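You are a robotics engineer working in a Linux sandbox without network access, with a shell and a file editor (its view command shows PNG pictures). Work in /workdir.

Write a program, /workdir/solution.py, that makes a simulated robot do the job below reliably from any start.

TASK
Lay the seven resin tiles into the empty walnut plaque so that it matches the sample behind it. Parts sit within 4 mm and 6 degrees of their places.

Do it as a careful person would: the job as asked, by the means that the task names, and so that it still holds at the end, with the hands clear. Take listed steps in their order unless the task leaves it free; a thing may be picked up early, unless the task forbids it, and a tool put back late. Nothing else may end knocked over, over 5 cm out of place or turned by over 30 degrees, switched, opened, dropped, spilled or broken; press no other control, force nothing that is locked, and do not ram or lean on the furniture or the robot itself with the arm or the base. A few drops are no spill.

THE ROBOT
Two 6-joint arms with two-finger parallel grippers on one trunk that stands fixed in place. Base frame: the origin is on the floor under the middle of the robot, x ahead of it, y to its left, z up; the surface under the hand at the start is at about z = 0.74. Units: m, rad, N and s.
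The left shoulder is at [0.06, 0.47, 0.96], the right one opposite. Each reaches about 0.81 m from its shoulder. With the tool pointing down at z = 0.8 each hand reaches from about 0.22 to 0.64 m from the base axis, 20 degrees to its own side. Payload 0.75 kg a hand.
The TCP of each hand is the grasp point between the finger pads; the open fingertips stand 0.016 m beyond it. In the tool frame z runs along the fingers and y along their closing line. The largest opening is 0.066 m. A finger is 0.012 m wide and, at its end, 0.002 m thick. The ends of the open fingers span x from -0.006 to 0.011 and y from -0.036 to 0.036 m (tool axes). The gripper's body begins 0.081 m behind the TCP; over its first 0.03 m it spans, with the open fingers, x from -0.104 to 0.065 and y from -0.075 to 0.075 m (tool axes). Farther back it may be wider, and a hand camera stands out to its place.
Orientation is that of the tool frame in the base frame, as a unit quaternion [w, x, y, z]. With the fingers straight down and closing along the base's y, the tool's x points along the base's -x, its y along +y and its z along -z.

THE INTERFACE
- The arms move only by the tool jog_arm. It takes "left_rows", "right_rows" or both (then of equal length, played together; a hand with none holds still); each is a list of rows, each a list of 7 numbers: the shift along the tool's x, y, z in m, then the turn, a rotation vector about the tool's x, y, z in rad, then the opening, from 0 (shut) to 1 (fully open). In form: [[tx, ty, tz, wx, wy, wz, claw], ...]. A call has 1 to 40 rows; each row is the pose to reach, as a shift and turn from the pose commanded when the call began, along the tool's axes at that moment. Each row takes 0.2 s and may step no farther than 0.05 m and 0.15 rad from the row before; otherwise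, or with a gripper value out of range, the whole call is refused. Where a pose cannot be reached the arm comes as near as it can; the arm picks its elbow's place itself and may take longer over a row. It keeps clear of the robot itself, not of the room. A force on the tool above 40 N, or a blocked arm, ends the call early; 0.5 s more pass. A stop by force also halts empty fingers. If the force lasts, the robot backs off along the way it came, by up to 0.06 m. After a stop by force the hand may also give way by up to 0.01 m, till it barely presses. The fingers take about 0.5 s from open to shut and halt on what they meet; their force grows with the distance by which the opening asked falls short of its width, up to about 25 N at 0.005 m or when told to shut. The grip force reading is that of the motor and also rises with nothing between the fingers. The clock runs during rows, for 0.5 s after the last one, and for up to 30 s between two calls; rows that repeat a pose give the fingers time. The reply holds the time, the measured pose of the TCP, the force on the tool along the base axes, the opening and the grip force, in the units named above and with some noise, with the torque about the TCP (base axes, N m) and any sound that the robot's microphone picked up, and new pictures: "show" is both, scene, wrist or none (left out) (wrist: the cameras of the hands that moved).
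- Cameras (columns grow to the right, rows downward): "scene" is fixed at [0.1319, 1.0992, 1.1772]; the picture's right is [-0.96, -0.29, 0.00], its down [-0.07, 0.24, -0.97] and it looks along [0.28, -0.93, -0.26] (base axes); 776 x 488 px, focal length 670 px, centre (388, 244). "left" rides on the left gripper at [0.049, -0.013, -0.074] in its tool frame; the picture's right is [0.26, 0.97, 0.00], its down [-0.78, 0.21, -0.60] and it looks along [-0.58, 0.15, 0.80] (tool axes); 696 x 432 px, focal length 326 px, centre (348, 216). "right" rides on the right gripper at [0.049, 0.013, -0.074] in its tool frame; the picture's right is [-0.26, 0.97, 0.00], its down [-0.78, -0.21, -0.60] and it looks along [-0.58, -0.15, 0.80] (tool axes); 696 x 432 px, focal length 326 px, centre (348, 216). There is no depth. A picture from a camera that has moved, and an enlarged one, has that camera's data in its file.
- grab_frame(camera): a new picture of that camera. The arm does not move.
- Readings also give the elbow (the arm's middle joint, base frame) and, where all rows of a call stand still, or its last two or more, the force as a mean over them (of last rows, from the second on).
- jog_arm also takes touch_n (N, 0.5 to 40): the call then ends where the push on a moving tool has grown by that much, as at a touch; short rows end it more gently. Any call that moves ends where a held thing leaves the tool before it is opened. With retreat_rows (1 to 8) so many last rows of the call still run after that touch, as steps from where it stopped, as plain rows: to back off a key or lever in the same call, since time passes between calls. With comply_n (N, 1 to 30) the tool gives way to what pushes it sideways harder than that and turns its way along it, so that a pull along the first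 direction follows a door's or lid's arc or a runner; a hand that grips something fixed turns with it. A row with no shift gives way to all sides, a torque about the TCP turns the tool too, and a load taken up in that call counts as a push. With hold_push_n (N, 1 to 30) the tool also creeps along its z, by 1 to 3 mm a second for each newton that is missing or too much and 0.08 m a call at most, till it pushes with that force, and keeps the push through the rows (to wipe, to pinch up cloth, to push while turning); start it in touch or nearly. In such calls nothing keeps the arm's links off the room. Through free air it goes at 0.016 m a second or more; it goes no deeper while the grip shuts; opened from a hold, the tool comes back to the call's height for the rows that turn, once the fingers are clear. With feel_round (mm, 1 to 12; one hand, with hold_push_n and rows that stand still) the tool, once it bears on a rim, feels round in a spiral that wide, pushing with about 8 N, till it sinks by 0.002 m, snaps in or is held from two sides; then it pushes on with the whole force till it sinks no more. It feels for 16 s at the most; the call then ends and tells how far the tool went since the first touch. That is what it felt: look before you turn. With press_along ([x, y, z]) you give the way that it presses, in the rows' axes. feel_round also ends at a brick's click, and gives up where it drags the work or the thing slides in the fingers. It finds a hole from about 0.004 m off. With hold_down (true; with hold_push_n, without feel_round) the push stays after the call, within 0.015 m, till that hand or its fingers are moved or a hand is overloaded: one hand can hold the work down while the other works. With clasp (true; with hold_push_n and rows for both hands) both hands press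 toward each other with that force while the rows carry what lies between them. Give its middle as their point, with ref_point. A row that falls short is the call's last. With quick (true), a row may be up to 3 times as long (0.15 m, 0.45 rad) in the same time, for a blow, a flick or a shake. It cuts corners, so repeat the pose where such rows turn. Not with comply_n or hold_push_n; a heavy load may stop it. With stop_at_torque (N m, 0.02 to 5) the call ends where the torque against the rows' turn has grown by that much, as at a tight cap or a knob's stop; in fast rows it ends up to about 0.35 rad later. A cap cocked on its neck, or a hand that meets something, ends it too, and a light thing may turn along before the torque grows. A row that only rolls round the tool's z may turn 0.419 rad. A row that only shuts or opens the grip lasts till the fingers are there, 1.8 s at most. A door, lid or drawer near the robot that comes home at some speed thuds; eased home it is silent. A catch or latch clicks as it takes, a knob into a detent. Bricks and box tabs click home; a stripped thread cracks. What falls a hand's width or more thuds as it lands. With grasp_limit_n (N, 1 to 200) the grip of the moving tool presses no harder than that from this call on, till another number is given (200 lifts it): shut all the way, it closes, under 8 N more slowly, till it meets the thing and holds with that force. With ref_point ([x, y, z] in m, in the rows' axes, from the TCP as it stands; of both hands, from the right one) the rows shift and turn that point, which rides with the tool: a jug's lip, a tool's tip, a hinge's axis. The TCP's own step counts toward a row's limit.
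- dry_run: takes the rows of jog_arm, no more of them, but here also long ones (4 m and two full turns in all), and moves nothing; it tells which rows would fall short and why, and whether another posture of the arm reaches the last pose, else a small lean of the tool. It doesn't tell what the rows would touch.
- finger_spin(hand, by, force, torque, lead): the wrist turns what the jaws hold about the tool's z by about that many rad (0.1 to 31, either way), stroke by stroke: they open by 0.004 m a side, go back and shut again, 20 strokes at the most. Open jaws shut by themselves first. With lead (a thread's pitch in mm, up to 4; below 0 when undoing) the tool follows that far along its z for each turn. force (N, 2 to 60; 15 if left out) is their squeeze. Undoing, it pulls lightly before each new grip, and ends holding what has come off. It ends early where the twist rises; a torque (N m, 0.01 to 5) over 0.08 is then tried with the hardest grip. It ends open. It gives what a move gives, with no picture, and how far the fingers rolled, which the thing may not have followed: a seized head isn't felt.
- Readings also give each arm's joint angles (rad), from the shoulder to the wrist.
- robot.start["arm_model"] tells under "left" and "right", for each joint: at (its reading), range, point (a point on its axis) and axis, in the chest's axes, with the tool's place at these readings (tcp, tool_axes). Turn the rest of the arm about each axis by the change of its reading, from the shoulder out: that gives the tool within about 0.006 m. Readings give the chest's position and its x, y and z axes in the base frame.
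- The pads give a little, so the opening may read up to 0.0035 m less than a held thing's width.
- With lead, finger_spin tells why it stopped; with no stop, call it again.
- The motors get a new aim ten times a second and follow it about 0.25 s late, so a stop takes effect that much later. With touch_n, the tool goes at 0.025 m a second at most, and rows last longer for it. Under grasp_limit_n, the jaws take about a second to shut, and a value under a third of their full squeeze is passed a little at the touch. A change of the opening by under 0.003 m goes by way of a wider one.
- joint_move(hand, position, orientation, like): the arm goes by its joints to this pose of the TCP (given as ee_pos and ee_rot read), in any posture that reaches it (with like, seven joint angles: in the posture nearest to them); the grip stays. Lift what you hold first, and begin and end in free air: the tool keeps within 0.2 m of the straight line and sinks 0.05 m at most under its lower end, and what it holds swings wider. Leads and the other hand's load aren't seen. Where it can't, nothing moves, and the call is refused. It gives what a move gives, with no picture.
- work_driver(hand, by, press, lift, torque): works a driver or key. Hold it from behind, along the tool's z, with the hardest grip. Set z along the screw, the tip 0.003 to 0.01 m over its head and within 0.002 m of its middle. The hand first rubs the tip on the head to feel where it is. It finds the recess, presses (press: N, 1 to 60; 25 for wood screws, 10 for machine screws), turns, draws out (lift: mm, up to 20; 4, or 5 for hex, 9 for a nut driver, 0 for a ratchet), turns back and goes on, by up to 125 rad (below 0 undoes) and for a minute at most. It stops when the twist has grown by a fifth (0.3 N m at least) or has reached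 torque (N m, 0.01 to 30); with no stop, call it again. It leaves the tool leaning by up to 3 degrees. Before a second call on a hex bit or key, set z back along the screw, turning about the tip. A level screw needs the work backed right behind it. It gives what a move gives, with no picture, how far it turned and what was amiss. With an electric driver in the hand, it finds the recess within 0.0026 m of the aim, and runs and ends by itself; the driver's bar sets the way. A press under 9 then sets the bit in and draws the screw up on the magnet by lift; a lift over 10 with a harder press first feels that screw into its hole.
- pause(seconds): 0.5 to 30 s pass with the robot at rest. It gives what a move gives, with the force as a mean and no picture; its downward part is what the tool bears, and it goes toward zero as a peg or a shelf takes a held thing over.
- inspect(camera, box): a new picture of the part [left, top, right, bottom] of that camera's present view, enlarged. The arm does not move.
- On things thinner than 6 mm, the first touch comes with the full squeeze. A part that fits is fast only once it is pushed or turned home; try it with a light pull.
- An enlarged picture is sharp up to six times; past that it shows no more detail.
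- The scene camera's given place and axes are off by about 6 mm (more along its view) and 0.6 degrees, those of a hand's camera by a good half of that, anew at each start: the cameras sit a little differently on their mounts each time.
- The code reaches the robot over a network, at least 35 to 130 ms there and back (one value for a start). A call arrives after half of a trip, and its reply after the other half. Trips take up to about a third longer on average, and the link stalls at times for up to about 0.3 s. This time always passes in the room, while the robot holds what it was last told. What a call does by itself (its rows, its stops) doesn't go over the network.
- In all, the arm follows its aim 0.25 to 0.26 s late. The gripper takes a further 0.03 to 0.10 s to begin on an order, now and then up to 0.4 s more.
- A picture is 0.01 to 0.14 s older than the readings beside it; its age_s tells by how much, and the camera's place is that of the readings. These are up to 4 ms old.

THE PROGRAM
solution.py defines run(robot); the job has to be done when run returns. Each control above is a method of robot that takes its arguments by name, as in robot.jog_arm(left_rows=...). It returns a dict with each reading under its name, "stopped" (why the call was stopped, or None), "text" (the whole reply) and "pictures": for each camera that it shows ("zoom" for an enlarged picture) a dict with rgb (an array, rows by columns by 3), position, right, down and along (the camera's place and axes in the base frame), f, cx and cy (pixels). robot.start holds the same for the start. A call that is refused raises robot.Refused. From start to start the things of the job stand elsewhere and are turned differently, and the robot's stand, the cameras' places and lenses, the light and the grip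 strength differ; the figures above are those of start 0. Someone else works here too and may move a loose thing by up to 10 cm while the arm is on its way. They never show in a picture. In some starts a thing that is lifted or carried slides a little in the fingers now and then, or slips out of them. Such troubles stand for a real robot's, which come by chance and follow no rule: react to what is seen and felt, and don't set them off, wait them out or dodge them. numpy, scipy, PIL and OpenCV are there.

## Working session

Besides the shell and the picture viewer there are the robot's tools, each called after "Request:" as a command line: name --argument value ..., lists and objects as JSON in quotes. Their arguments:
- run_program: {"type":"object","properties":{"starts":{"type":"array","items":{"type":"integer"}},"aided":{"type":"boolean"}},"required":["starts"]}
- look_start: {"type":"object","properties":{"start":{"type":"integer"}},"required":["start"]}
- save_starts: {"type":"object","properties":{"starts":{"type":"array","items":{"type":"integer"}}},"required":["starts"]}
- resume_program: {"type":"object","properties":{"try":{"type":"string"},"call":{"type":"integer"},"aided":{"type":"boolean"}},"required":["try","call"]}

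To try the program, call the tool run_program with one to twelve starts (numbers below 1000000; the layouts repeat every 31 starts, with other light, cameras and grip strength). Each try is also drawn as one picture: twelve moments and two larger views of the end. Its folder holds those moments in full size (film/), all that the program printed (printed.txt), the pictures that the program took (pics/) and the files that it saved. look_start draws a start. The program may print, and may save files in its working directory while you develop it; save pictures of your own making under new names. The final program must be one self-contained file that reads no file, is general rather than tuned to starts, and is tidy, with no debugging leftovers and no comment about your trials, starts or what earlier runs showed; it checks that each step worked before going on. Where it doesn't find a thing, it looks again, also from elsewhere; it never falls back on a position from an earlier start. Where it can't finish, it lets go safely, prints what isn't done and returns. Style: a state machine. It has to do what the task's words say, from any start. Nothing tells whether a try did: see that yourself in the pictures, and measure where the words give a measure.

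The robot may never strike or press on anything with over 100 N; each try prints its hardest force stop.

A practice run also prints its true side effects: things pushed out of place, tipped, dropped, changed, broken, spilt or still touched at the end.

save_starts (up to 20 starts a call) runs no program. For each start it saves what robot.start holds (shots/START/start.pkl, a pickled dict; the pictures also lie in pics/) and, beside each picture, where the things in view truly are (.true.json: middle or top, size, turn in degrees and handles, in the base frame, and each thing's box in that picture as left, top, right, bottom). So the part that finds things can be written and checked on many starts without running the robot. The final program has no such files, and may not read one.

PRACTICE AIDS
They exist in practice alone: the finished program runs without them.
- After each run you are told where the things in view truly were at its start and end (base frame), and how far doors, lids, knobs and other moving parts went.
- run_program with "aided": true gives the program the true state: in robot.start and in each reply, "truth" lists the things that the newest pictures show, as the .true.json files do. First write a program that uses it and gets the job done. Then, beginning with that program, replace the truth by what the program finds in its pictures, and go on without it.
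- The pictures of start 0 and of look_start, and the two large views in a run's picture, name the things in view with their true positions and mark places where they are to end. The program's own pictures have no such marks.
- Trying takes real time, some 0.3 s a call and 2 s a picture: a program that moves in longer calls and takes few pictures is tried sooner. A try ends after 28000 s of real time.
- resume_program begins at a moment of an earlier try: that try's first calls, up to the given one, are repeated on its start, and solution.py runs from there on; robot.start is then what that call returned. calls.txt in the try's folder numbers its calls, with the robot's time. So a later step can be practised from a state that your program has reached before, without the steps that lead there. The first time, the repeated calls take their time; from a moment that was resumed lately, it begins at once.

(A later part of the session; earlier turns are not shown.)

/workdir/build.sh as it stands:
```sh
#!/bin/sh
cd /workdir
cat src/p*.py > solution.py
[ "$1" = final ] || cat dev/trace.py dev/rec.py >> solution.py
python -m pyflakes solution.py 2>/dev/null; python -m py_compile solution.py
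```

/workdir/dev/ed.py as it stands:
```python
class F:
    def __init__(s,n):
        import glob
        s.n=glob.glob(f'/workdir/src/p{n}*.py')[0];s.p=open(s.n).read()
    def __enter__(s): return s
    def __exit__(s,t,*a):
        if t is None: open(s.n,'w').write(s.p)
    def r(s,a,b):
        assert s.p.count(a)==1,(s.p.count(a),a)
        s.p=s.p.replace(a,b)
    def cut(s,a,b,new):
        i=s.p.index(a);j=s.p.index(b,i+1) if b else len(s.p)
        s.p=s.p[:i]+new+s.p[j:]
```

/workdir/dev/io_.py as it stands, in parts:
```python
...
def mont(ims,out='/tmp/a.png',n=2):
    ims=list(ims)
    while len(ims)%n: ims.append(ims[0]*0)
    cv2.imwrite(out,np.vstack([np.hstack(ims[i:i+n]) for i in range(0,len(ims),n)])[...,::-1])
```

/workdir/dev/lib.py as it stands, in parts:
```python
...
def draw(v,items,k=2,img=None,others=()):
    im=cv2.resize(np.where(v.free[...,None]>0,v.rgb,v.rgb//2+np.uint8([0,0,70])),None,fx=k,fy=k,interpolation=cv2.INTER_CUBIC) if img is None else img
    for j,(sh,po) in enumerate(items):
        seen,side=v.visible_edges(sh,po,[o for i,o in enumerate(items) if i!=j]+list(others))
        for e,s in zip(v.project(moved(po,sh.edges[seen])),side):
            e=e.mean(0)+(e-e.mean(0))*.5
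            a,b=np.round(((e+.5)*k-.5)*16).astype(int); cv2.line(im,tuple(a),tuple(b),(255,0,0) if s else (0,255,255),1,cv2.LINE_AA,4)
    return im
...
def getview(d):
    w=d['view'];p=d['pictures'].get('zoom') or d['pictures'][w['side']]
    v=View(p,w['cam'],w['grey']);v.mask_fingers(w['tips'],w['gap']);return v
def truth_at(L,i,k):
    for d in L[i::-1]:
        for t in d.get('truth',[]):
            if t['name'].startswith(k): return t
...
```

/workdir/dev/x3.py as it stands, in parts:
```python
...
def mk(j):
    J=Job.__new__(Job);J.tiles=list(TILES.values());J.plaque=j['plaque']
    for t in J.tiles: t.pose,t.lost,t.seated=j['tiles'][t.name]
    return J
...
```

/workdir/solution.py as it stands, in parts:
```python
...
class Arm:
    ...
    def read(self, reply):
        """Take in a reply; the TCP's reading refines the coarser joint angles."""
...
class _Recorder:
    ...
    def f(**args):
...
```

```bash
cd /workdir/dev; python - <<'E'
from x5 import *
ims=[]
for run,calls,k in (('023_start181',range(172,178),'orange'),('021_start8',range(138,144),'green'),('021_start8',range(153,160),'green'),('021_start13',range(225,233),'teal')):
    L=rec(run);d=L[calls[0]];s=d['view']['side'];print(run)
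    for i in calls:
        d=L[i];t=truth_at(L,i,k);print(' ',i,d[s+'_ee_pos'],d[s+'_ft_force'],d[s+'_finger_gap'],t['centre'],t['tilt'])
    d=L[calls[0]];J=mk(d['job'][0]);ims.append(draw(getview(d),[(TILES[k].shape,TILES[k].pose)],1))
mont(ims)
E
```

```text
023_start181
  172 [0.4648, 0.1731, 0.8209] [2.1, -0.9, 2.9] 0.0658 [0.468, 0.181, 0.758] 180
  173 [0.4656, 0.1756, 0.7901] [0.5, -2.3, 2.5] 0.0589 [0.468, 0.181, 0.758] 180
  174 [0.467, 0.1743, 0.7841] [-6.6, 6.5, 15.3] 0.0583 [0.468, 0.181, 0.758] 180
  175 [0.4686, 0.1728, 0.784] [-10.8, 9.3, 11.9] 0.0584 [0.468, 0.181, 0.758] 180
  176 [0.4686, 0.1726, 0.7838] [0.1, 1.0, 17.7] 0.0584 [0.468, 0.181, 0.758] 180
  177 [0.4686, 0.1724, 0.784] [-3.5, 4.1, 18.3] 0.0583 [0.468, 0.181, 0.758] 180
021_start8
  138 [0.399, -0.254, 0.7921] [-9.7, -6.2, 3.0] 0.066 [0.371, -0.273, 0.749] 180
  139 [0.3823, -0.2644, 0.7703] [12.4, 6.3, -6.6] 0.0629 [0.371, -0.273, 0.749] 180
  140 [0.3778, -0.2664, 0.7634] [10.4, 5.3, -1.6] 0.0629 [0.371, -0.273, 0.749] 180
  141 [0.378, -0.2665, 0.7631] [5.4, 3.2, 7.8] 0.0629 [0.371, -0.273, 0.749] 180
  142 [0.3778, -0.2663, 0.7631] [4.6, 1.7, 11.4] 0.0629 [0.371, -0.273, 0.749] 180
  143 [0.3777, -0.2663, 0.7631] [5.4, 2.5, 14.6] 0.0629 [0.371, -0.273, 0.749] 180
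021_start8
  153 [0.3939, -0.2453, 0.792] [-8.1, -7.3, 3.3] 0.0662 [0.371, -0.273, 0.749] 180
  154 [0.3783, -0.2625, 0.769] [11.7, 8.5, -5.3] 0.0634 [0.371, -0.273, 0.749] 180
  155 [0.3798, -0.2613, 0.7686] [8.7, 7.0, -5.3] 0.0634 [0.371, -0.273, 0.749] 180
  156 [0.3756, -0.2654, 0.7618] [9.3, 8.5, 0.3] 0.0634 [0.371, -0.273, 0.749] 180
  157 [0.3757, -0.2657, 0.7617] [6.6, 5.9, 6.6] 0.0634 [0.371, -0.273, 0.749] 180
  158 [0.3755, -0.2657, 0.7622] [-3.3, -1.7, 11.1] 0.0634 [0.371, -0.273, 0.749] 180
  159 [0.3756, -0.2659, 0.7623] [-2.1, -0.1, 14.1] 0.0634 [0.371, -0.273, 0.749] 180
021_start13
  225 [0.3968, -0.0416, 0.8089] [-12.4, -9.3, 4.2] 0.0657 [0.364, -0.013, 0.749] 180
  226 [0.3876, -0.0298, 0.7918] [7.2, 2.7, 10.9] 0.0657 [0.364, -0.013, 0.749] 180
  227 [0.3873, -0.0295, 0.7916] [9.4, 3.8, 12.4] 0.0657 [0.364, -0.013, 0.749] 180
  228 [0.3875, -0.0281, 0.7921] [-7.9, -10.2, 15.8] 0.0657 [0.364, -0.013, 0.749] 180
  229 [0.3886, -0.0249, 0.7907] [0.1, -6.8, 25.7] 0.0657 [0.364, -0.013, 0.749] 180
  230 [0.3882, -0.0221, 0.7911] [-7.4, -13.7, 27.6] 0.0657 [0.364, -0.013, 0.749] 180
  231 [0.3884, -0.0206, 0.7907] [-0.8, -7.1, 29.9] 0.0657 [0.364, -0.013, 0.749] 180
  232 [0.3875, -0.02, 0.7908] [0.7, -6.3, 30.0] 0.0657 [0.364, -0.013, 0.749] 180
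```

View /tmp/a.png

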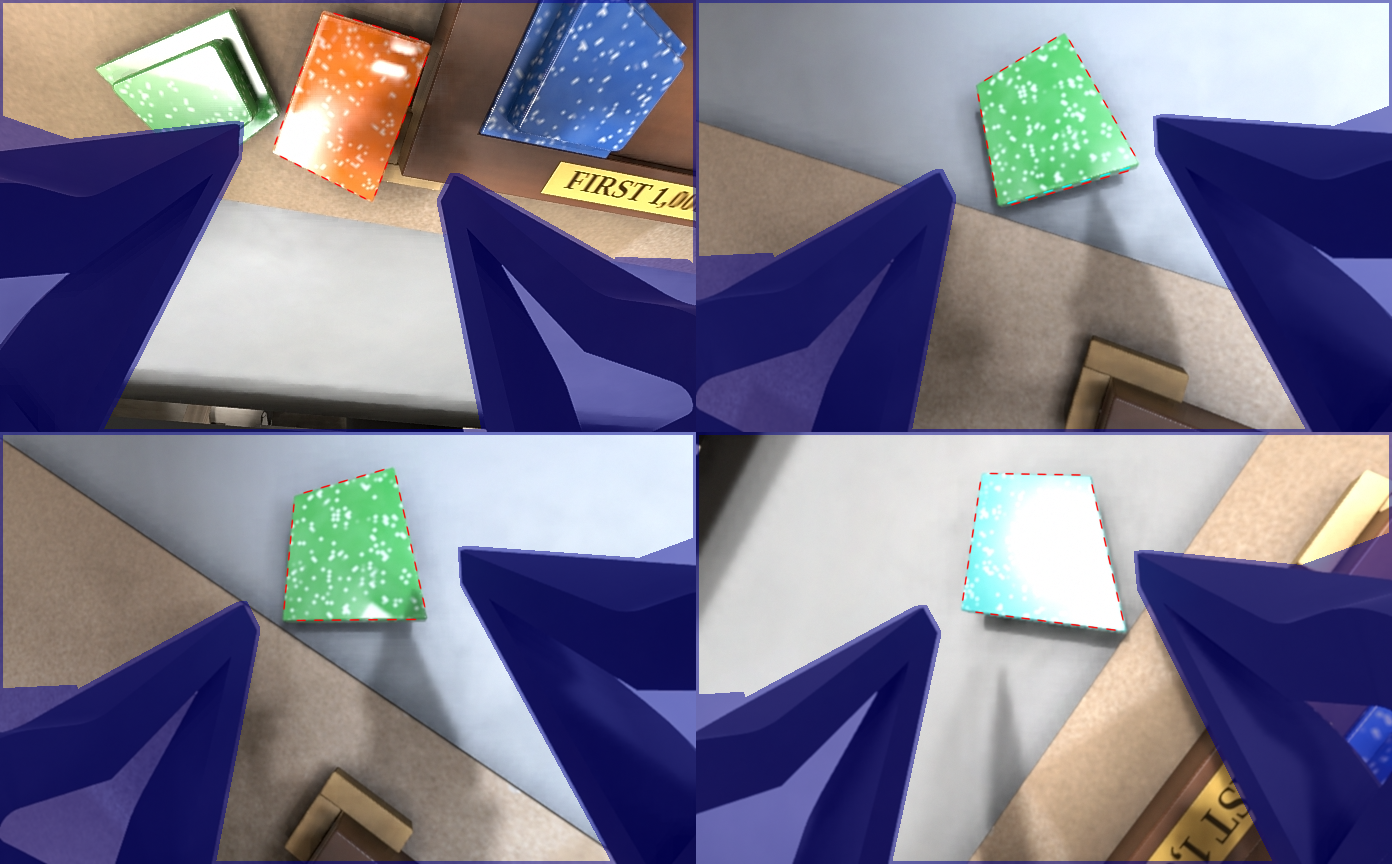

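```bash
cd /workdir/dev; python - <<'E'
from ed import F
with F(1) as f:
    f.r('''"""Lay seven resin tiles into the walnut plaque so that it matches the sample."""
''','''"""Lay seven resin tiles into the walnut plaque so that it matches the sample.

Things are found by matching their edges in the hand cameras' pictures, and the plaque serves to calibrate the arms.
The job is a state machine (see `Job`):

    prepare -> find_plaque -> read_sample -> search -> plan
    plan -> approach -> grasp -> lift -> carry
        -> insert -> slide -> release -> withdraw -> inspect -> plan     to lay a tile
        -> put_down -> release -> withdraw -> plan                       to take a new grip on it
        -> tip_over -> search -> plan                                    to turn it face up
    plan -> finish                                                       once all are measured in place

A move that ends early, or loses the tile, leads to `recover`.
"""
''')
E
cd ..; ./build.sh final; awk 'length>120{print FNR}' solution.py; wc -l solution.py; grep -nE "open\(|pickle|truth|dbg|print\(|imwrite|TODO" solution.py; python - <<'E'
import re
s=open('/workdir/solution.py').read()
for n in set(re.findall(r'def (\w+)',s))|set(re.findall(r'^([A-Z_]+)\b',s,re.M)):
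    if len(re.findall(r'\b'+n+r'\b',s))<2: print('unused',n)
E
cp solution.py dev/final_024.py; cp -r src dev/src_024
```

```text
1472 solution.py
952:                print(f"A move ended early: {reason}")
956:        print(f"Not in place: {', '.join(left)}." if left else "All seven tiles are in place.")
1463:        print(f"Stopping: {reason}.")
```

Request:
run_program --starts '[310,311,312,313,314,315,316,317,318,319,320,321]'

```text
start 310: the program ran to its end; ended at 725 s after 306 calls; force stops 0; side effects: none; picture: runs/024_start310/film.png
truly, at the start (base frame, m): green inlay tile middle [0.458, 0.189, 0.758], turned -60.0 degrees; pink inlay tile middle [0.486, 0.289, 0.758], turned -165.0 degrees; orange inlay tile middle [0.57, 0.193, 0.758], turned -25.0 degrees; white inlay tile middle [0.598, 0.283, 0.758], turned -50.0 degrees; teal inlay tile middle [0.468, -0.205, 0.758], turned -170.0 degrees; purple inlay tile middle [0.516, -0.368, 0.758], turned -16.0 degrees; blue inlay tile middle [0.587, -0.219, 0.758], turned -55.0 degrees; empty walnut plaque middle [0.532, -0.01, 0.758], turned -90.0 degrees; inlay work board middle [0.672, -0.01, 0.748], turned -90.0 degrees
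truly, at the end (base frame, m): green inlay tile middle [0.561, -0.063, 0.771], turned -89.0 degrees; pink inlay tile middle [0.503, -0.02, 0.771], turned -90.0 degrees; orange inlay tile middle [0.511, -0.069, 0.771], turned -90.0 degrees; white inlay tile middle [0.533, -0.013, 0.771], turned -90.0 degrees; teal inlay tile middle [0.555, 0.046, 0.771], turned -90.0 degrees; purple inlay tile middle [0.561, -0.013, 0.771], turned -90.0 degrees; blue inlay tile middle [0.508, 0.046, 0.771], turned -90.0 degrees
All seven tiles are in place.

start 311: the program ran to its end; ended at 635 s after 267 calls; force stops 0; side effects: none; picture: runs/024_start311/film.png
truly, at the start (base frame, m): green inlay tile middle [0.458, 0.239, 0.758], turned -60.0 degrees; pink inlay tile middle [0.501, 0.337, 0.758], turned -165.0 degrees; orange inlay tile middle [0.57, 0.243, 0.758], turned -25.0 degrees; white inlay tile middle [0.598, 0.333, 0.758], turned -50.0 degrees; teal inlay tile middle [0.468, -0.155, 0.758], turned -170.0 degrees; purple inlay tile middle [0.507, -0.285, 0.758], turned -139.0 degrees; blue inlay tile middle [0.587, -0.168, 0.758], turned -55.0 degrees; empty walnut plaque middle [0.532, 0.04, 0.758], turned -90.0 degrees
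truly, at the end (base frame, m): green inlay tile middle [0.561, -0.014, 0.771], turned -90.0 degrees; pink inlay tile middle [0.503, 0.03, 0.771], turned -90.0 degrees; orange inlay tile middle [0.51, -0.019, 0.771], turned -89.0 degrees; white inlay tile middle [0.531, 0.037, 0.771], turned -90.0 degrees; teal inlay tile middle [0.555, 0.096, 0.771], turned -90.0 degrees; purple inlay tile middle [0.561, 0.036, 0.771], turned -90.0 degrees; blue inlay tile middle [0.508, 0.096, 0.771], turned -90.0 degrees
All seven tiles are in place.

start 312: the program ran to its end; ended at 729 s after 303 calls; force stops 0; side effects: none; picture: runs/024_start312/film.png
truly, at the start (base frame, m): green inlay tile middle [0.458, 0.189, 0.758], turned -60.0 degrees; pink inlay tile middle [0.486, 0.289, 0.758], turned -165.0 degrees; orange inlay tile middle [0.57, 0.193, 0.758], turned -25.0 degrees; white inlay tile middle [0.599, 0.299, 0.758], turned -149.0 degrees; teal inlay tile middle [0.468, -0.205, 0.758], turned -170.0 degrees; purple inlay tile middle [0.526, -0.378, 0.758], turned 89.0 degrees; blue inlay tile middle [0.601, -0.208, 0.758], turned -28.0 degrees; empty walnut plaque middle [0.532, -0.01, 0.758], turned -90.0 degrees; inlay work board middle [0.672, -0.01, 0.748], turned -90.0 degrees
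truly, at the end (base frame, m): green inlay tile middle [0.561, -0.063, 0.771], turned -90.0 degrees; pink inlay tile middle [0.503, -0.017, 0.771], turned -90.0 degrees; orange inlay tile middle [0.51, -0.069, 0.771], turned -90.0 degrees; white inlay tile middle [0.533, -0.015, 0.771], turned -90.0 degrees; teal inlay tile middle [0.554, 0.047, 0.771], turned -90.0 degrees; purple inlay tile middle [0.56, -0.014, 0.771], turned -90.0 degrees; blue inlay tile middle [0.508, 0.046, 0.771], turned -90.0 degrees
All seven tiles are in place.

start 313: the program ran to its end; ended at 1045 s after 352 calls; force stops 0; side effects: none; picture: runs/024_start313/film.png
truly, at the start (base frame, m): green inlay tile middle [0.458, 0.189, 0.758], turned -60.0 degrees; pink inlay tile middle [0.486, 0.289, 0.758], turned -165.0 degrees; orange inlay tile middle [0.57, 0.193, 0.758], turned -25.0 degrees; white inlay tile middle [0.592, 0.293, 0.758], turned -60.0 degrees; teal inlay tile middle [0.468, -0.205, 0.758], turned -170.0 degrees; purple inlay tile middle [0.531, -0.396, 0.754], turned 11.0 degrees; blue inlay tile middle [0.587, -0.219, 0.758], turned -55.0 degrees; empty walnut plaque middle [0.532, -0.01, 0.758], turned -90.0 degrees
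truly, at the end (base frame, m): green inlay tile middle [0.561, -0.063, 0.771], turned -90.0 degrees; pink inlay tile middle [0.504, -0.018, 0.771], turned -90.0 degrees; orange inlay tile middle [0.511, -0.069, 0.771], turned -90.0 degrees; white inlay tile middle [0.534, -0.014, 0.771], turned -90.0 degrees; teal inlay tile middle [0.555, 0.046, 0.771], turned -90.0 degrees; purple inlay tile middle [0.562, -0.014, 0.771], turned -90.0 degrees; blue inlay tile middle [0.509, 0.046, 0.771], turned -90.0 degrees
A move ended early: stopped in row 15 (left hand): the held thing left the tool; the commanded pose is now the measured one
A move ended early: stopped in row 10 (right hand): the held thing left the tool; the commanded pose is now the measured one
All seven tiles are in place.

start 314: the program ran to its end; ended at 747 s after 302 calls; force stops 0; side effects: none; picture: runs/024_start314/film.png
truly, at the start (base frame, m): green inlay tile middle [0.455, 0.184, 0.758], turned 180.0 degrees; pink inlay tile middle [0.486, 0.289, 0.758], turned -165.0 degrees; orange inlay tile middle [0.57, 0.193, 0.758], turned -25.0 degrees; white inlay tile middle [0.598, 0.283, 0.758], turned -50.0 degrees; teal inlay tile middle [0.461, -0.204, 0.758], turned 65.0 degrees; purple inlay tile middle [0.511, -0.383, 0.757], turned 92.0 degrees; blue inlay tile middle [0.587, -0.218, 0.758], turned -55.0 degrees; empty walnut plaque middle [0.532, -0.01, 0.758], turned -90.0 degrees
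truly, at the end (base frame, m): green inlay tile middle [0.56, -0.063, 0.771], turned -90.0 degrees; pink inlay tile middle [0.503, -0.02, 0.771], turned -90.0 degrees; orange inlay tile middle [0.51, -0.07, 0.771], turned -90.0 degrees; white inlay tile middle [0.532, -0.014, 0.771], turned -90.0 degrees; teal inlay tile middle [0.554, 0.046, 0.771], turned -90.0 degrees; purple inlay tile middle [0.561, -0.013, 0.771], turned -90.0 degrees; blue inlay tile middle [0.508, 0.046, 0.771], turned -90.0 degrees
A move ended early: stopped in row 8 (right hand): the held thing left the tool; the commanded pose is now the measured one
All seven tiles are in place.

start 315: the program ran to its end; ended at 733 s after 307 calls; force stops 0; side effects: none; picture: runs/024_start315/film.png
truly, at the start (base frame, m): green inlay tile middle [0.458, 0.189, 0.758], turned -60.0 degrees; pink inlay tile middle [0.486, 0.289, 0.758], turned -165.0 degrees; orange inlay tile middle [0.572, 0.164, 0.758], turned 10.0 degrees; white inlay tile middle [0.598, 0.283, 0.758], turned -50.0 degrees; teal inlay tile middle [0.468, -0.205, 0.758], turned -170.0 degrees; purple inlay tile middle [0.503, -0.319, 0.758], turned -40.0 degrees; blue inlay tile middle [0.588, -0.194, 0.758], turned -51.0 degrees; empty walnut plaque middle [0.532, -0.01, 0.758], turned -90.0 degrees
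truly, at the end (base frame, m): green inlay tile middle [0.559, -0.063, 0.771], turned -90.0 degrees; pink inlay tile middle [0.503, -0.02, 0.771], turned -90.0 degrees; orange inlay tile middle [0.51, -0.069, 0.771], turned -90.0 degrees; white inlay tile middle [0.532, -0.012, 0.771], turned -90.0 degrees; teal inlay tile middle [0.555, 0.047, 0.771], turned -90.0 degrees; purple inlay tile middle [0.56, -0.013, 0.771], turned -90.0 degrees; blue inlay tile middle [0.508, 0.046, 0.771], turned -90.0 degrees
All seven tiles are in place.

start 316: the program ran to its end; ended at 709 s after 293 calls; force stops 0; side effects: none; picture: runs/024_start316/film.png
truly, at the start (base frame, m): green inlay tile middle [0.453, 0.173, 0.758], turned 117.0 degrees; pink inlay tile middle [0.486, 0.289, 0.758], turned -165.0 degrees; orange inlay tile middle [0.57, 0.193, 0.758], turned -25.0 degrees; white inlay tile middle [0.598, 0.283, 0.758], turned -50.0 degrees; teal inlay tile middle [0.468, -0.205, 0.758], turned -170.0 degrees; purple inlay tile middle [0.505, -0.332, 0.758], turned 88.0 degrees; blue inlay tile middle [0.565, -0.183, 0.758], turned 118.0 degrees; empty walnut plaque middle [0.532, -0.01, 0.758], turned -90.0 degrees
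truly, at the end (base frame, m): green inlay tile middle [0.561, -0.063, 0.771], turned -90.0 degrees; pink inlay tile middle [0.504, -0.018, 0.771], turned -90.0 degrees; orange inlay tile middle [0.511, -0.07, 0.771], turned -90.0 degrees; white inlay tile middle [0.533, -0.013, 0.771], turned -91.0 degrees; teal inlay tile middle [0.555, 0.046, 0.771], turned -90.0 degrees; purple inlay tile middle [0.562, -0.015, 0.771], turned -90.0 degrees; blue inlay tile middle [0.51, 0.046, 0.771], turned -90.0 degrees
A move ended early: stopped in row 12 (right hand): the held thing left the tool; the commanded pose is now the measured one
A move ended early: stopped in row 9 (left hand): the held thing left the tool; the commanded pose is now the measured one
All seven tiles are in place.

start 317: the program ran to its end; ended at 677 s after 276 calls; force stops 0; side effects: none; picture: runs/024_start317/film.png
truly, at the start (base frame, m): green inlay tile middle [0.458, 0.189, 0.758], turned -60.0 degrees; pink inlay tile middle [0.486, 0.289, 0.758], turned -165.0 degrees; orange inlay tile middle [0.57, 0.193, 0.758], turned -25.0 degrees; white inlay tile middle [0.582, 0.307, 0.758], turned -14.0 degrees; teal inlay tile middle [0.468, -0.205, 0.758], turned -170.0 degrees; purple inlay tile middle [0.503, -0.32, 0.758], turned -40.0 degrees; blue inlay tile middle [0.587, -0.219, 0.758], turned -55.0 degrees; empty walnut plaque middle [0.532, -0.01, 0.758], turned -90.0 degrees
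truly, at the end (base frame, m): green inlay tile middle [0.561, -0.063, 0.771], turned -90.0 degrees; pink inlay tile middle [0.503, -0.02, 0.771], turned -90.0 degrees; orange inlay tile middle [0.51, -0.069, 0.771], turned -90.0 degrees; white inlay tile middle [0.532, -0.015, 0.771], turned -90.0 degrees; teal inlay tile middle [0.554, 0.046, 0.771], turned -90.0 degrees; purple inlay tile middle [0.561, -0.012, 0.771], turned -90.0 degrees; blue inlay tile middle [0.508, 0.046, 0.771], turned -90.0 degrees
All seven tiles are in place.

start 318: the program ran to its end; ended at 611 s after 258 calls; force stops 0; side effects: none; picture: runs/024_start318/film.png
truly, at the start (base frame, m): green inlay tile middle [0.458, 0.089, 0.758], turned -60.0 degrees; pink inlay tile middle [0.486, 0.189, 0.758], turned -165.0 degrees; orange inlay tile middle [0.559, 0.084, 0.758], turned 137.0 degrees; white inlay tile middle [0.598, 0.183, 0.758], turned -50.0 degrees; teal inlay tile middle [0.468, -0.305, 0.758], turned -170.0 degrees; purple inlay tile middle [0.605, -0.513, 0.749], turned 22.0 degrees; blue inlay tile middle [0.587, -0.319, 0.758], turned -55.0 degrees; empty walnut plaque middle [0.532, -0.11, 0.758], turned -90.0 degrees; inlay work board middle [0.672, -0.11, 0.748], turned -90.0 degrees
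truly, at the end (base frame, m): green inlay tile middle [0.561, -0.163, 0.771], turned -90.0 degrees; pink inlay tile middle [0.504, -0.117, 0.771], turned -90.0 degrees; orange inlay tile middle [0.511, -0.17, 0.771], turned -90.0 degrees; white inlay tile middle [0.532, -0.113, 0.771], turned -90.0 degrees; teal inlay tile middle [0.555, -0.054, 0.771], turned -90.0 degrees; purple inlay tile middle [0.562, -0.114, 0.771], turned -90.0 degrees; blue inlay tile middle [0.509, -0.054, 0.771], turned -90.0 degrees; empty walnut plaque middle [0.533, -0.11, 0.758], turned -90.0 degrees
All seven tiles are in place.

start 319: the program ran to its end; ended at 764 s after 329 calls; force stops 0; side effects: none; picture: runs/024_start319/film.png
truly, at the start (base frame, m): green inlay tile middle [0.458, 0.189, 0.758], turned -60.0 degrees; pink inlay tile middle [0.486, 0.289, 0.758], turned -165.0 degrees; orange inlay tile middle [0.57, 0.193, 0.758], turned -25.0 degrees; white inlay tile middle [0.598, 0.283, 0.758], turned -50.0 degrees; teal inlay tile middle [0.468, -0.205, 0.758], turned -170.0 degrees; purple inlay tile middle [0.503, -0.319, 0.758], turned -40.0 degrees; blue inlay tile middle [0.588, -0.185, 0.758], turned 173.0 degrees; empty walnut plaque middle [0.532, -0.01, 0.758], turned -90.0 degrees
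truly, at the end (base frame, m): green inlay tile middle [0.561, -0.064, 0.771], turned -90.0 degrees; pink inlay tile middle [0.503, -0.02, 0.771], turned -90.0 degrees; orange inlay tile middle [0.51, -0.07, 0.771], turned -90.0 degrees; white inlay tile middle [0.533, -0.013, 0.771], turned -90.0 degrees; teal inlay tile middle [0.555, 0.046, 0.771], turned -90.0 degrees; purple inlay tile middle [0.561, -0.014, 0.771], turned -90.0 degrees; blue inlay tile middle [0.509, 0.046, 0.771], turned -90.0 degrees
All seven tiles are in place.

start 320: the program ran to its end; ended at 664 s after 280 calls; force stops 0; side effects: none; picture: runs/024_start320/film.png
truly, at the start (base frame, m): green inlay tile middle [0.458, 0.239, 0.758], turned -60.0 degrees; pink inlay tile middle [0.486, 0.339, 0.758], turned -165.0 degrees; orange inlay tile middle [0.591, 0.232, 0.758], turned -72.0 degrees; white inlay tile middle [0.598, 0.333, 0.758], turned -50.0 degrees; teal inlay tile middle [0.468, -0.155, 0.758], turned -170.0 degrees; purple inlay tile middle [0.531, -0.303, 0.758], turned 68.0 degrees; blue inlay tile middle [0.587, -0.169, 0.758], turned -55.0 degrees; empty walnut plaque middle [0.532, 0.04, 0.758], turned -90.0 degrees; inlay work board middle [0.672, 0.04, 0.748], turned -90.0 degrees; finished sample middle [0.772, 0.04, 0.846], turned -90.0 degrees
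truly, at the end (base frame, m): green inlay tile middle [0.56, -0.014, 0.771], turned -90.0 degrees; pink inlay tile middle [0.503, 0.032, 0.771], turned -90.0 degrees; orange inlay tile middle [0.511, -0.02, 0.771], turned -90.0 degrees; white inlay tile middle [0.532, 0.036, 0.771], turned -90.0 degrees; teal inlay tile middle [0.554, 0.096, 0.771], turned -90.0 degrees; purple inlay tile middle [0.561, 0.035, 0.771], turned -90.0 degrees; blue inlay tile middle [0.508, 0.096, 0.771], turned -90.0 degrees
All seven tiles are in place.

start 321: the program ran to its end; ended at 693 s after 290 calls; force stops 0; side effects: none; picture: runs/024_start321/film.png
truly, at the start (base frame, m): green inlay tile middle [0.458, 0.189, 0.758], turned -60.0 degrees; pink inlay tile middle [0.486, 0.289, 0.758], turned -165.0 degrees; orange inlay tile middle [0.558, 0.185, 0.758], turned 40.0 degrees; white inlay tile middle [0.598, 0.283, 0.758], turned -50.0 degrees; teal inlay tile middle [0.468, -0.205, 0.758], turned -170.0 degrees; purple inlay tile middle [0.484, -0.45, 0.749], turned 99.0 degrees; blue inlay tile middle [0.587, -0.218, 0.758], turned -55.0 degrees; empty walnut plaque middle [0.532, -0.01, 0.758], turned -90.0 degrees
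truly, at the end (base frame, m): green inlay tile middle [0.56, -0.063, 0.771], turned -90.0 degrees; pink inlay tile middle [0.502, -0.019, 0.771], turned -90.0 degrees; orange inlay tile middle [0.51, -0.069, 0.771], turned -90.0 degrees; white inlay tile middle [0.532, -0.013, 0.771], turned -90.0 degrees; teal inlay tile middle [0.553, 0.046, 0.771], turned -90.0 degrees; purple inlay tile middle [0.56, -0.012, 0.771], turned -89.0 degrees; blue inlay tile middle [0.508, 0.046, 0.771], turned -90.0 degrees
All seven tiles are in place.
```

```bash
cd /workdir; cmp solution.py dev/final_024.py && echo same; wc -l solution.py; ls runs | tail -14; ls runs/024_start313
```

```text
same
1472 solution.py
023_start177
023_start181
024_start310
024_start311
024_start312
024_start313
024_start314
024_start315
024_start316
024_start317
024_start318
024_start319
024_start320
024_start321
calls.txt
film
film.png
pics
printed.txt
solution.py
```

View /workdir/runs/024_start313/film.png

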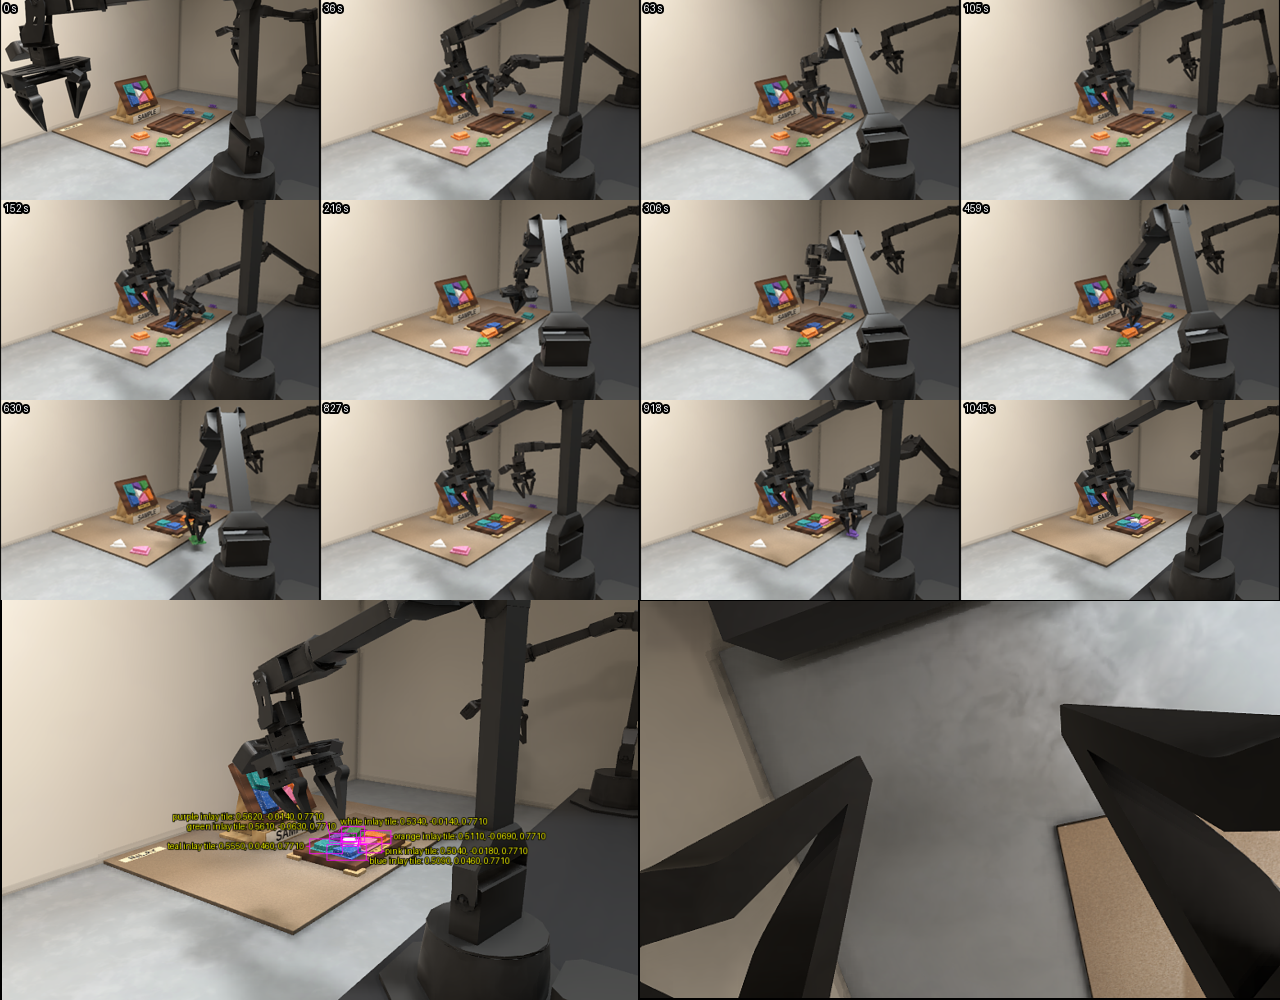

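```bash
cd /workdir; cat runs/024_start313/printed.txt; ls runs/024_start313/film; ls runs/024_start313/pics | tail -6; sed -n 1,260p solution.py
```

```text
A move ended early: stopped in row 15 (left hand): the held thing left the tool; the commanded pose is now the measured one
A move ended early: stopped in row 10 (right hand): the held thing left the tool; the commanded pose is now the measured one
All seven tiles are in place.
00_0s.png
01_36s.png
02_63s.png
03_105s.png
04_152s.png
05_216s.png
06_306s.png
07_459s.png
08_630s.png
09_827s.png
10_918s.png
11_1045s.png
402_zoom.json
402_zoom.png
403_left.json
403_left.png
404_zoom.json
404_zoom.png
"""Lay seven resin tiles into the walnut plaque so that it matches the sample.

Things are found by matching their edges in the hand cameras' pictures, and the plaque serves to calibrate the arms.
The job is a state machine (see `Job`):

    prepare -> find_plaque -> read_sample -> search -> plan
    plan -> approach -> grasp -> lift -> carry
        -> insert -> slide -> release -> withdraw -> inspect -> plan     to lay a tile
        -> put_down -> release -> withdraw -> plan                       to take a new grip on it
        -> tip_over -> search -> plan                                    to turn it face up
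    plan -> finish                                                       once all are measured in place

A move that ends early, or loses the tile, leads to `recover`.
"""
import itertools
from dataclasses import dataclass

import cv2
import numpy as np
from scipy.ndimage import gaussian_filter1d
from scipy.spatial.transform import Rotation

MM = 1e-3
DEG = np.pi / 180


# ---------------------------------------------------------------- geometry

def frame(shift=(0, 0, 0), turn=(0, 0, 0)):
    """A 4x4 pose from a shift and a rotation vector."""
    pose = np.eye(4)
    pose[:3, :3] = cv2.Rodrigues(np.array(turn, float))[0]
    pose[:3, 3] = shift
    return pose


def flat(x, y, z, yaw=0.0):
    return frame((x, y, z), (0, 0, yaw))


def nudge(vector):
    return frame(vector[:3], vector[3:])


def as_vector(pose):
    return np.r_[pose[:3, 3], Rotation.from_matrix(pose[:3, :3]).as_rotvec()]


def inverse(pose):
    return np.linalg.inv(pose)


def moved(pose, points):
    """Points in the frame that `pose` is given in; many poses give a set of points each."""
    if pose.ndim > 2:
        return points @ np.swapaxes(pose[..., :3, :3], -1, -2) + pose[..., None, :3, 3]
    return np.asarray(points) @ pose[:3, :3].T + pose[:3, 3]


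def shifted(pose, shift):
    pose = pose.copy()
    pose[..., :3, 3] += shift
    return pose


def raised(pose, height):
    return shifted(pose, (0, 0, height))


def backed_off(pose, distance):
    return pose @ frame((0, 0, -distance))


def levelled(pose, z):
    return flat(*pose[:2, 3], z, yaw_of(pose))


def yaw_of(pose):
    return np.arctan2(pose[1, 0] - pose[0, 1], pose[0, 0] + pose[1, 1])


def tilt_of(pose):
    return np.arccos(np.clip(pose[..., 2, 2], -1, 1))


def angle_between(pose, other):
    return np.linalg.norm(as_vector(inverse(pose) @ other)[3:])


def adjoint(pose):
    """Maps a small motion given in the frame `pose` to the frame that `pose` is given in."""
    out = np.zeros((6, 6))
    out[:3, :3] = out[3:, 3:] = pose[:3, :3]
    out[:3, 3:] = np.cross(pose[:3, 3], pose[:3, :3].T).T
    return out


def spread(across, up, tilt, yaw):
    """Covariance of a pose, from standard deviations in mm and degrees; `across` and `tilt` may be pairs."""
    return np.diag(np.r_[np.ones(2) * across * MM, up * MM, np.ones(2) * tilt * DEG, yaw * DEG] ** 2)


def carried_over(pose, covariance):
    """A covariance given in the frame `pose`, in the frame that `pose` is given in."""
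    return adjoint(pose) @ covariance @ adjoint(pose).T


def unit(vectors):
    return vectors / (np.linalg.norm(vectors, axis=-1, keepdims=True) + 1e-12)


def normals(polygon):
    """Outward normals of the sides of a counter-clockwise polygon."""
    return unit((np.roll(polygon, -1, 0) - polygon)[:, ::-1] * (1, -1))


def inset(polygon, distance):
    after = normals(polygon)
    before = np.roll(after, 1, 0)
    return polygon - distance * (after + before) / (1 + (after * before).sum(1, keepdims=True))


def rounded(polygon, radius):
    after = normals(polygon)
    before = np.roll(after, 1, 0)
    arcs = np.stack([before, unit(before + after), after], 1)
    return (inset(polygon, radius)[:, None] + radius * arcs).reshape(-1, 2)


def rectangle(x0, x1, y0, y1):
    return np.array([(x1, y1), (x0, y1), (x0, y0), (x1, y0)], float)


def at_height(polygon, z):
    return np.c_[polygon, np.full(len(polygon), z)]


def grid(xs, ys, z):
    return np.stack(np.meshgrid(xs, ys, z), -1)[:, :, 0]


def prism(polygon, bottom, top):
    """A convex solid as rows (normal, offset) of its faces."""
    out = normals(polygon)
    return np.vstack([np.c_[at_height(out, 0), (out * polygon).sum(1)], (0, 0, 1, top), (0, 0, -1, -bottom)])


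def outside(solid, points):
    """About how far the points lie outside a convex solid."""
    return (points @ solid[:, :3].T - solid[:, 3]).max(-1)


def pieces(start, end, length, trim=0.0):
    """A straight edge, less `trim` at either end, cut into short pieces."""
    full = np.linalg.norm(end - start)
    count = int(round((full - 2 * trim) / length))
    marks = start + unit(end - start) * np.linspace(trim, full - trim, max(count, 0) + 1)[:, None]
    return np.stack([marks[:-1], marks[1:]], 1)


def ring(polygon, z, length, trim):
    corners = at_height(polygon, z)
    return np.vstack([pieces(a, b, length, trim) for a, b in zip(corners, np.roll(corners, -1, 0))])


# ---------------------------------------------------------------- the parts

@dataclass
class Shape:
    """What a thing looks like, in its own frame."""
    edges: np.ndarray           # short pieces of its straight edges
    solids: list                # convex solids that make it up
    tint: tuple = (0, 0, 0)     # weights on log RGB that rate it above its background


TABLE_Z = 0.74
BOARD_Z = TABLE_Z + 9 * MM
RIM_Z = BOARD_Z + 17.7 * MM
POCKET_DEPTH = 6.3 * MM
SEAT_Z = RIM_Z - 4.8 * MM       # the underside of a tile that lies in the pocket
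PLAQUE_OUTLINE = rectangle(-82, 82, -110, 110) * MM
POCKET = rectangle(-57, 57, -85, 85) * MM
NAME_PLATE = rectangle(-77.5, -61.5, -45, 45) * MM
PLAQUE = Shape(
    np.vstack([ring(PLAQUE_OUTLINE, 0, 12 * MM, 4 * MM), ring(NAME_PLATE, 1 * MM, 12 * MM, 2 * MM),
               ring(POCKET, 0, 10 * MM, 3 * MM), ring(POCKET, -POCKET_DEPTH, 10 * MM, 3 * MM)]),
    [prism(np.array([PLAQUE_OUTLINE[i - 1], PLAQUE_OUTLINE[i], POCKET[i], POCKET[i - 1]]), -POCKET_DEPTH, 0)
     for i in range(4)])
BOARD = rectangle(-125, 405, -370, 370) * MM
SAMPLE_FACE = frame((230 * MM, 0, 105 * MM), (0, -60 * DEG, 0))
# The room that the sample on its easel takes up, in the plaque's frame.
EASEL = Shape(None, [prism(rectangle(155, 330, -130, 130) * MM, -30 * MM, 70 * MM),
                     prism(rectangle(180, 330, -130, 130) * MM, 0, 190 * MM)])

# A tile is a thin foot with a smaller raised block on it.
FOOT_HEIGHT = 5.6 * MM
TILE_HEIGHT = 16.5 * MM
BLOCK_INSET = 6.8 * MM
BLOCK_RADIUS = 3 * MM
HALF_SEAM = 0.5 * MM
# In the order of laying: corners in the pattern (mm to the right and up), tint, hue in degrees, least saturation.
PATTERN_SIZE = np.array([168, 112])
PATTERN = {
    "blue": ([(0, 0), (58, 0), (58, 44), (0, 66)], (-0.5, -0.5, 1), -115, 0.15),
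    "orange": ([(128, 0), (168, 0), (168, 70), (118, 56)], (1, -0.2, -0.8), 66, 0.45),
    "teal": ([(0, 66), (58, 44), (58, 112), (0, 112)], (-1, 0.9, 0.1), -152, 0.15),
    "green": ([(118, 56), (168, 70), (168, 112), (106, 112)], (-0.6, 1, -0.4), 154, 0.12),
    "pink": ([(58, 0), (128, 0), (118, 56), (58, 24)], (0.6, -1, 0.6), -4, 0.12),
    "purple": ([(58, 88), (118, 56), (106, 112), (58, 112)], (0.1, -1, 0.9), -57, 0.15),
    "white": ([(58, 24), (118, 56), (58, 88)], (-0.25, 0, 0.9), None, 0),
}


def tile_geometry(name):
    corners, tint = PATTERN[name][:2]
    outline = inset((np.array(corners) - PATTERN_SIZE / 2)[:, ::-1] * (MM, -MM), HALF_SEAM)
    middle = outline.mean(0)
    foot = outline - middle
    block = rounded(inset(foot, BLOCK_INSET), BLOCK_RADIUS)
    shape = Shape(np.vstack([ring(foot, 0, 7 * MM, 2 * MM), ring(foot, FOOT_HEIGHT, 7 * MM, 2 * MM),
                             ring(block, FOOT_HEIGHT, 7 * MM, MM), ring(block, TILE_HEIGHT, 7 * MM, MM)]),
                  [prism(foot, 0, FOOT_HEIGHT), prism(block, FOOT_HEIGHT, TILE_HEIGHT)], tint)
    return middle, foot, block, shape


# ---------------------------------------------------------------- vision

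def finger_shape(gap):
    """The outline of both fingers as their camera sees it, in the fingertips' frame."""
    front, back = np.array([4.9 * MM, gap / 2 - 0.2 * MM, 0]), np.array([-4.9 * MM, gap / 2 - 0.2 * MM, 0])
    outer = front + (0, 2.1 * MM, 0)
    edges = np.vstack([pieces(outer, outer + 30 * MM * FINGER_OUTER, 4 * MM, MM), pieces(front, back, 2 * MM, MM),
                       pieces(back, back + 44 * MM * FINGER_INNER, 5 * MM, MM)])
    return Shape(np.vstack([edges, edges * (1, -1, 1)]), [])


FINGER_OUTER = np.array([0.202, 0.440, -1])
FINGER_INNER = np.array([-0.358, 0.101, -1])
FINGER_HULLS = [np.array(points) * MM for points in (
    [(5, 0, 0), (5, 2, 0), (-5, 0, 0), (17, 28.5, -60), (-36, 8.5, -86), (-36, 45, -86)],
    [(20, 9, -50), (20, 27, -46), (14, 36, -46), (20, 9, -70), (20, 36, -70), (-30, 9, -80), (-30, 50, -60)])]


def cast(origin, rays, solids):
    """Distance along each ray to the first face that it meets, and a number for that face."""
    distance, face = np.full(rays.shape[:-1], np.inf), np.full(rays.shape[:-1], -1)
    for index, solid in enumerate(solids):
        slope = rays @ solid[:, :3].T + 1e-12
        reach = (solid[:, 3] - solid[:, :3] @ origin) / slope
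        entries = np.where(slope < 0, reach, -np.inf)
        enter, leave = entries.max(-1), np.where(slope > 0, reach, np.inf).min(-1)
        hit = (enter < leave) & (leave > 0) & (enter < distance)
        distance[hit], face[hit] = enter[hit], 100 * index + entries.argmax(-1)[hit]
    return distance, face


def contrast(difference):
    """The size of an RGB difference; a change of colour counts more than one of brightness."""
    return np.sqrt(difference.mean(-1) ** 2 + 9 * difference.var(-1))
```

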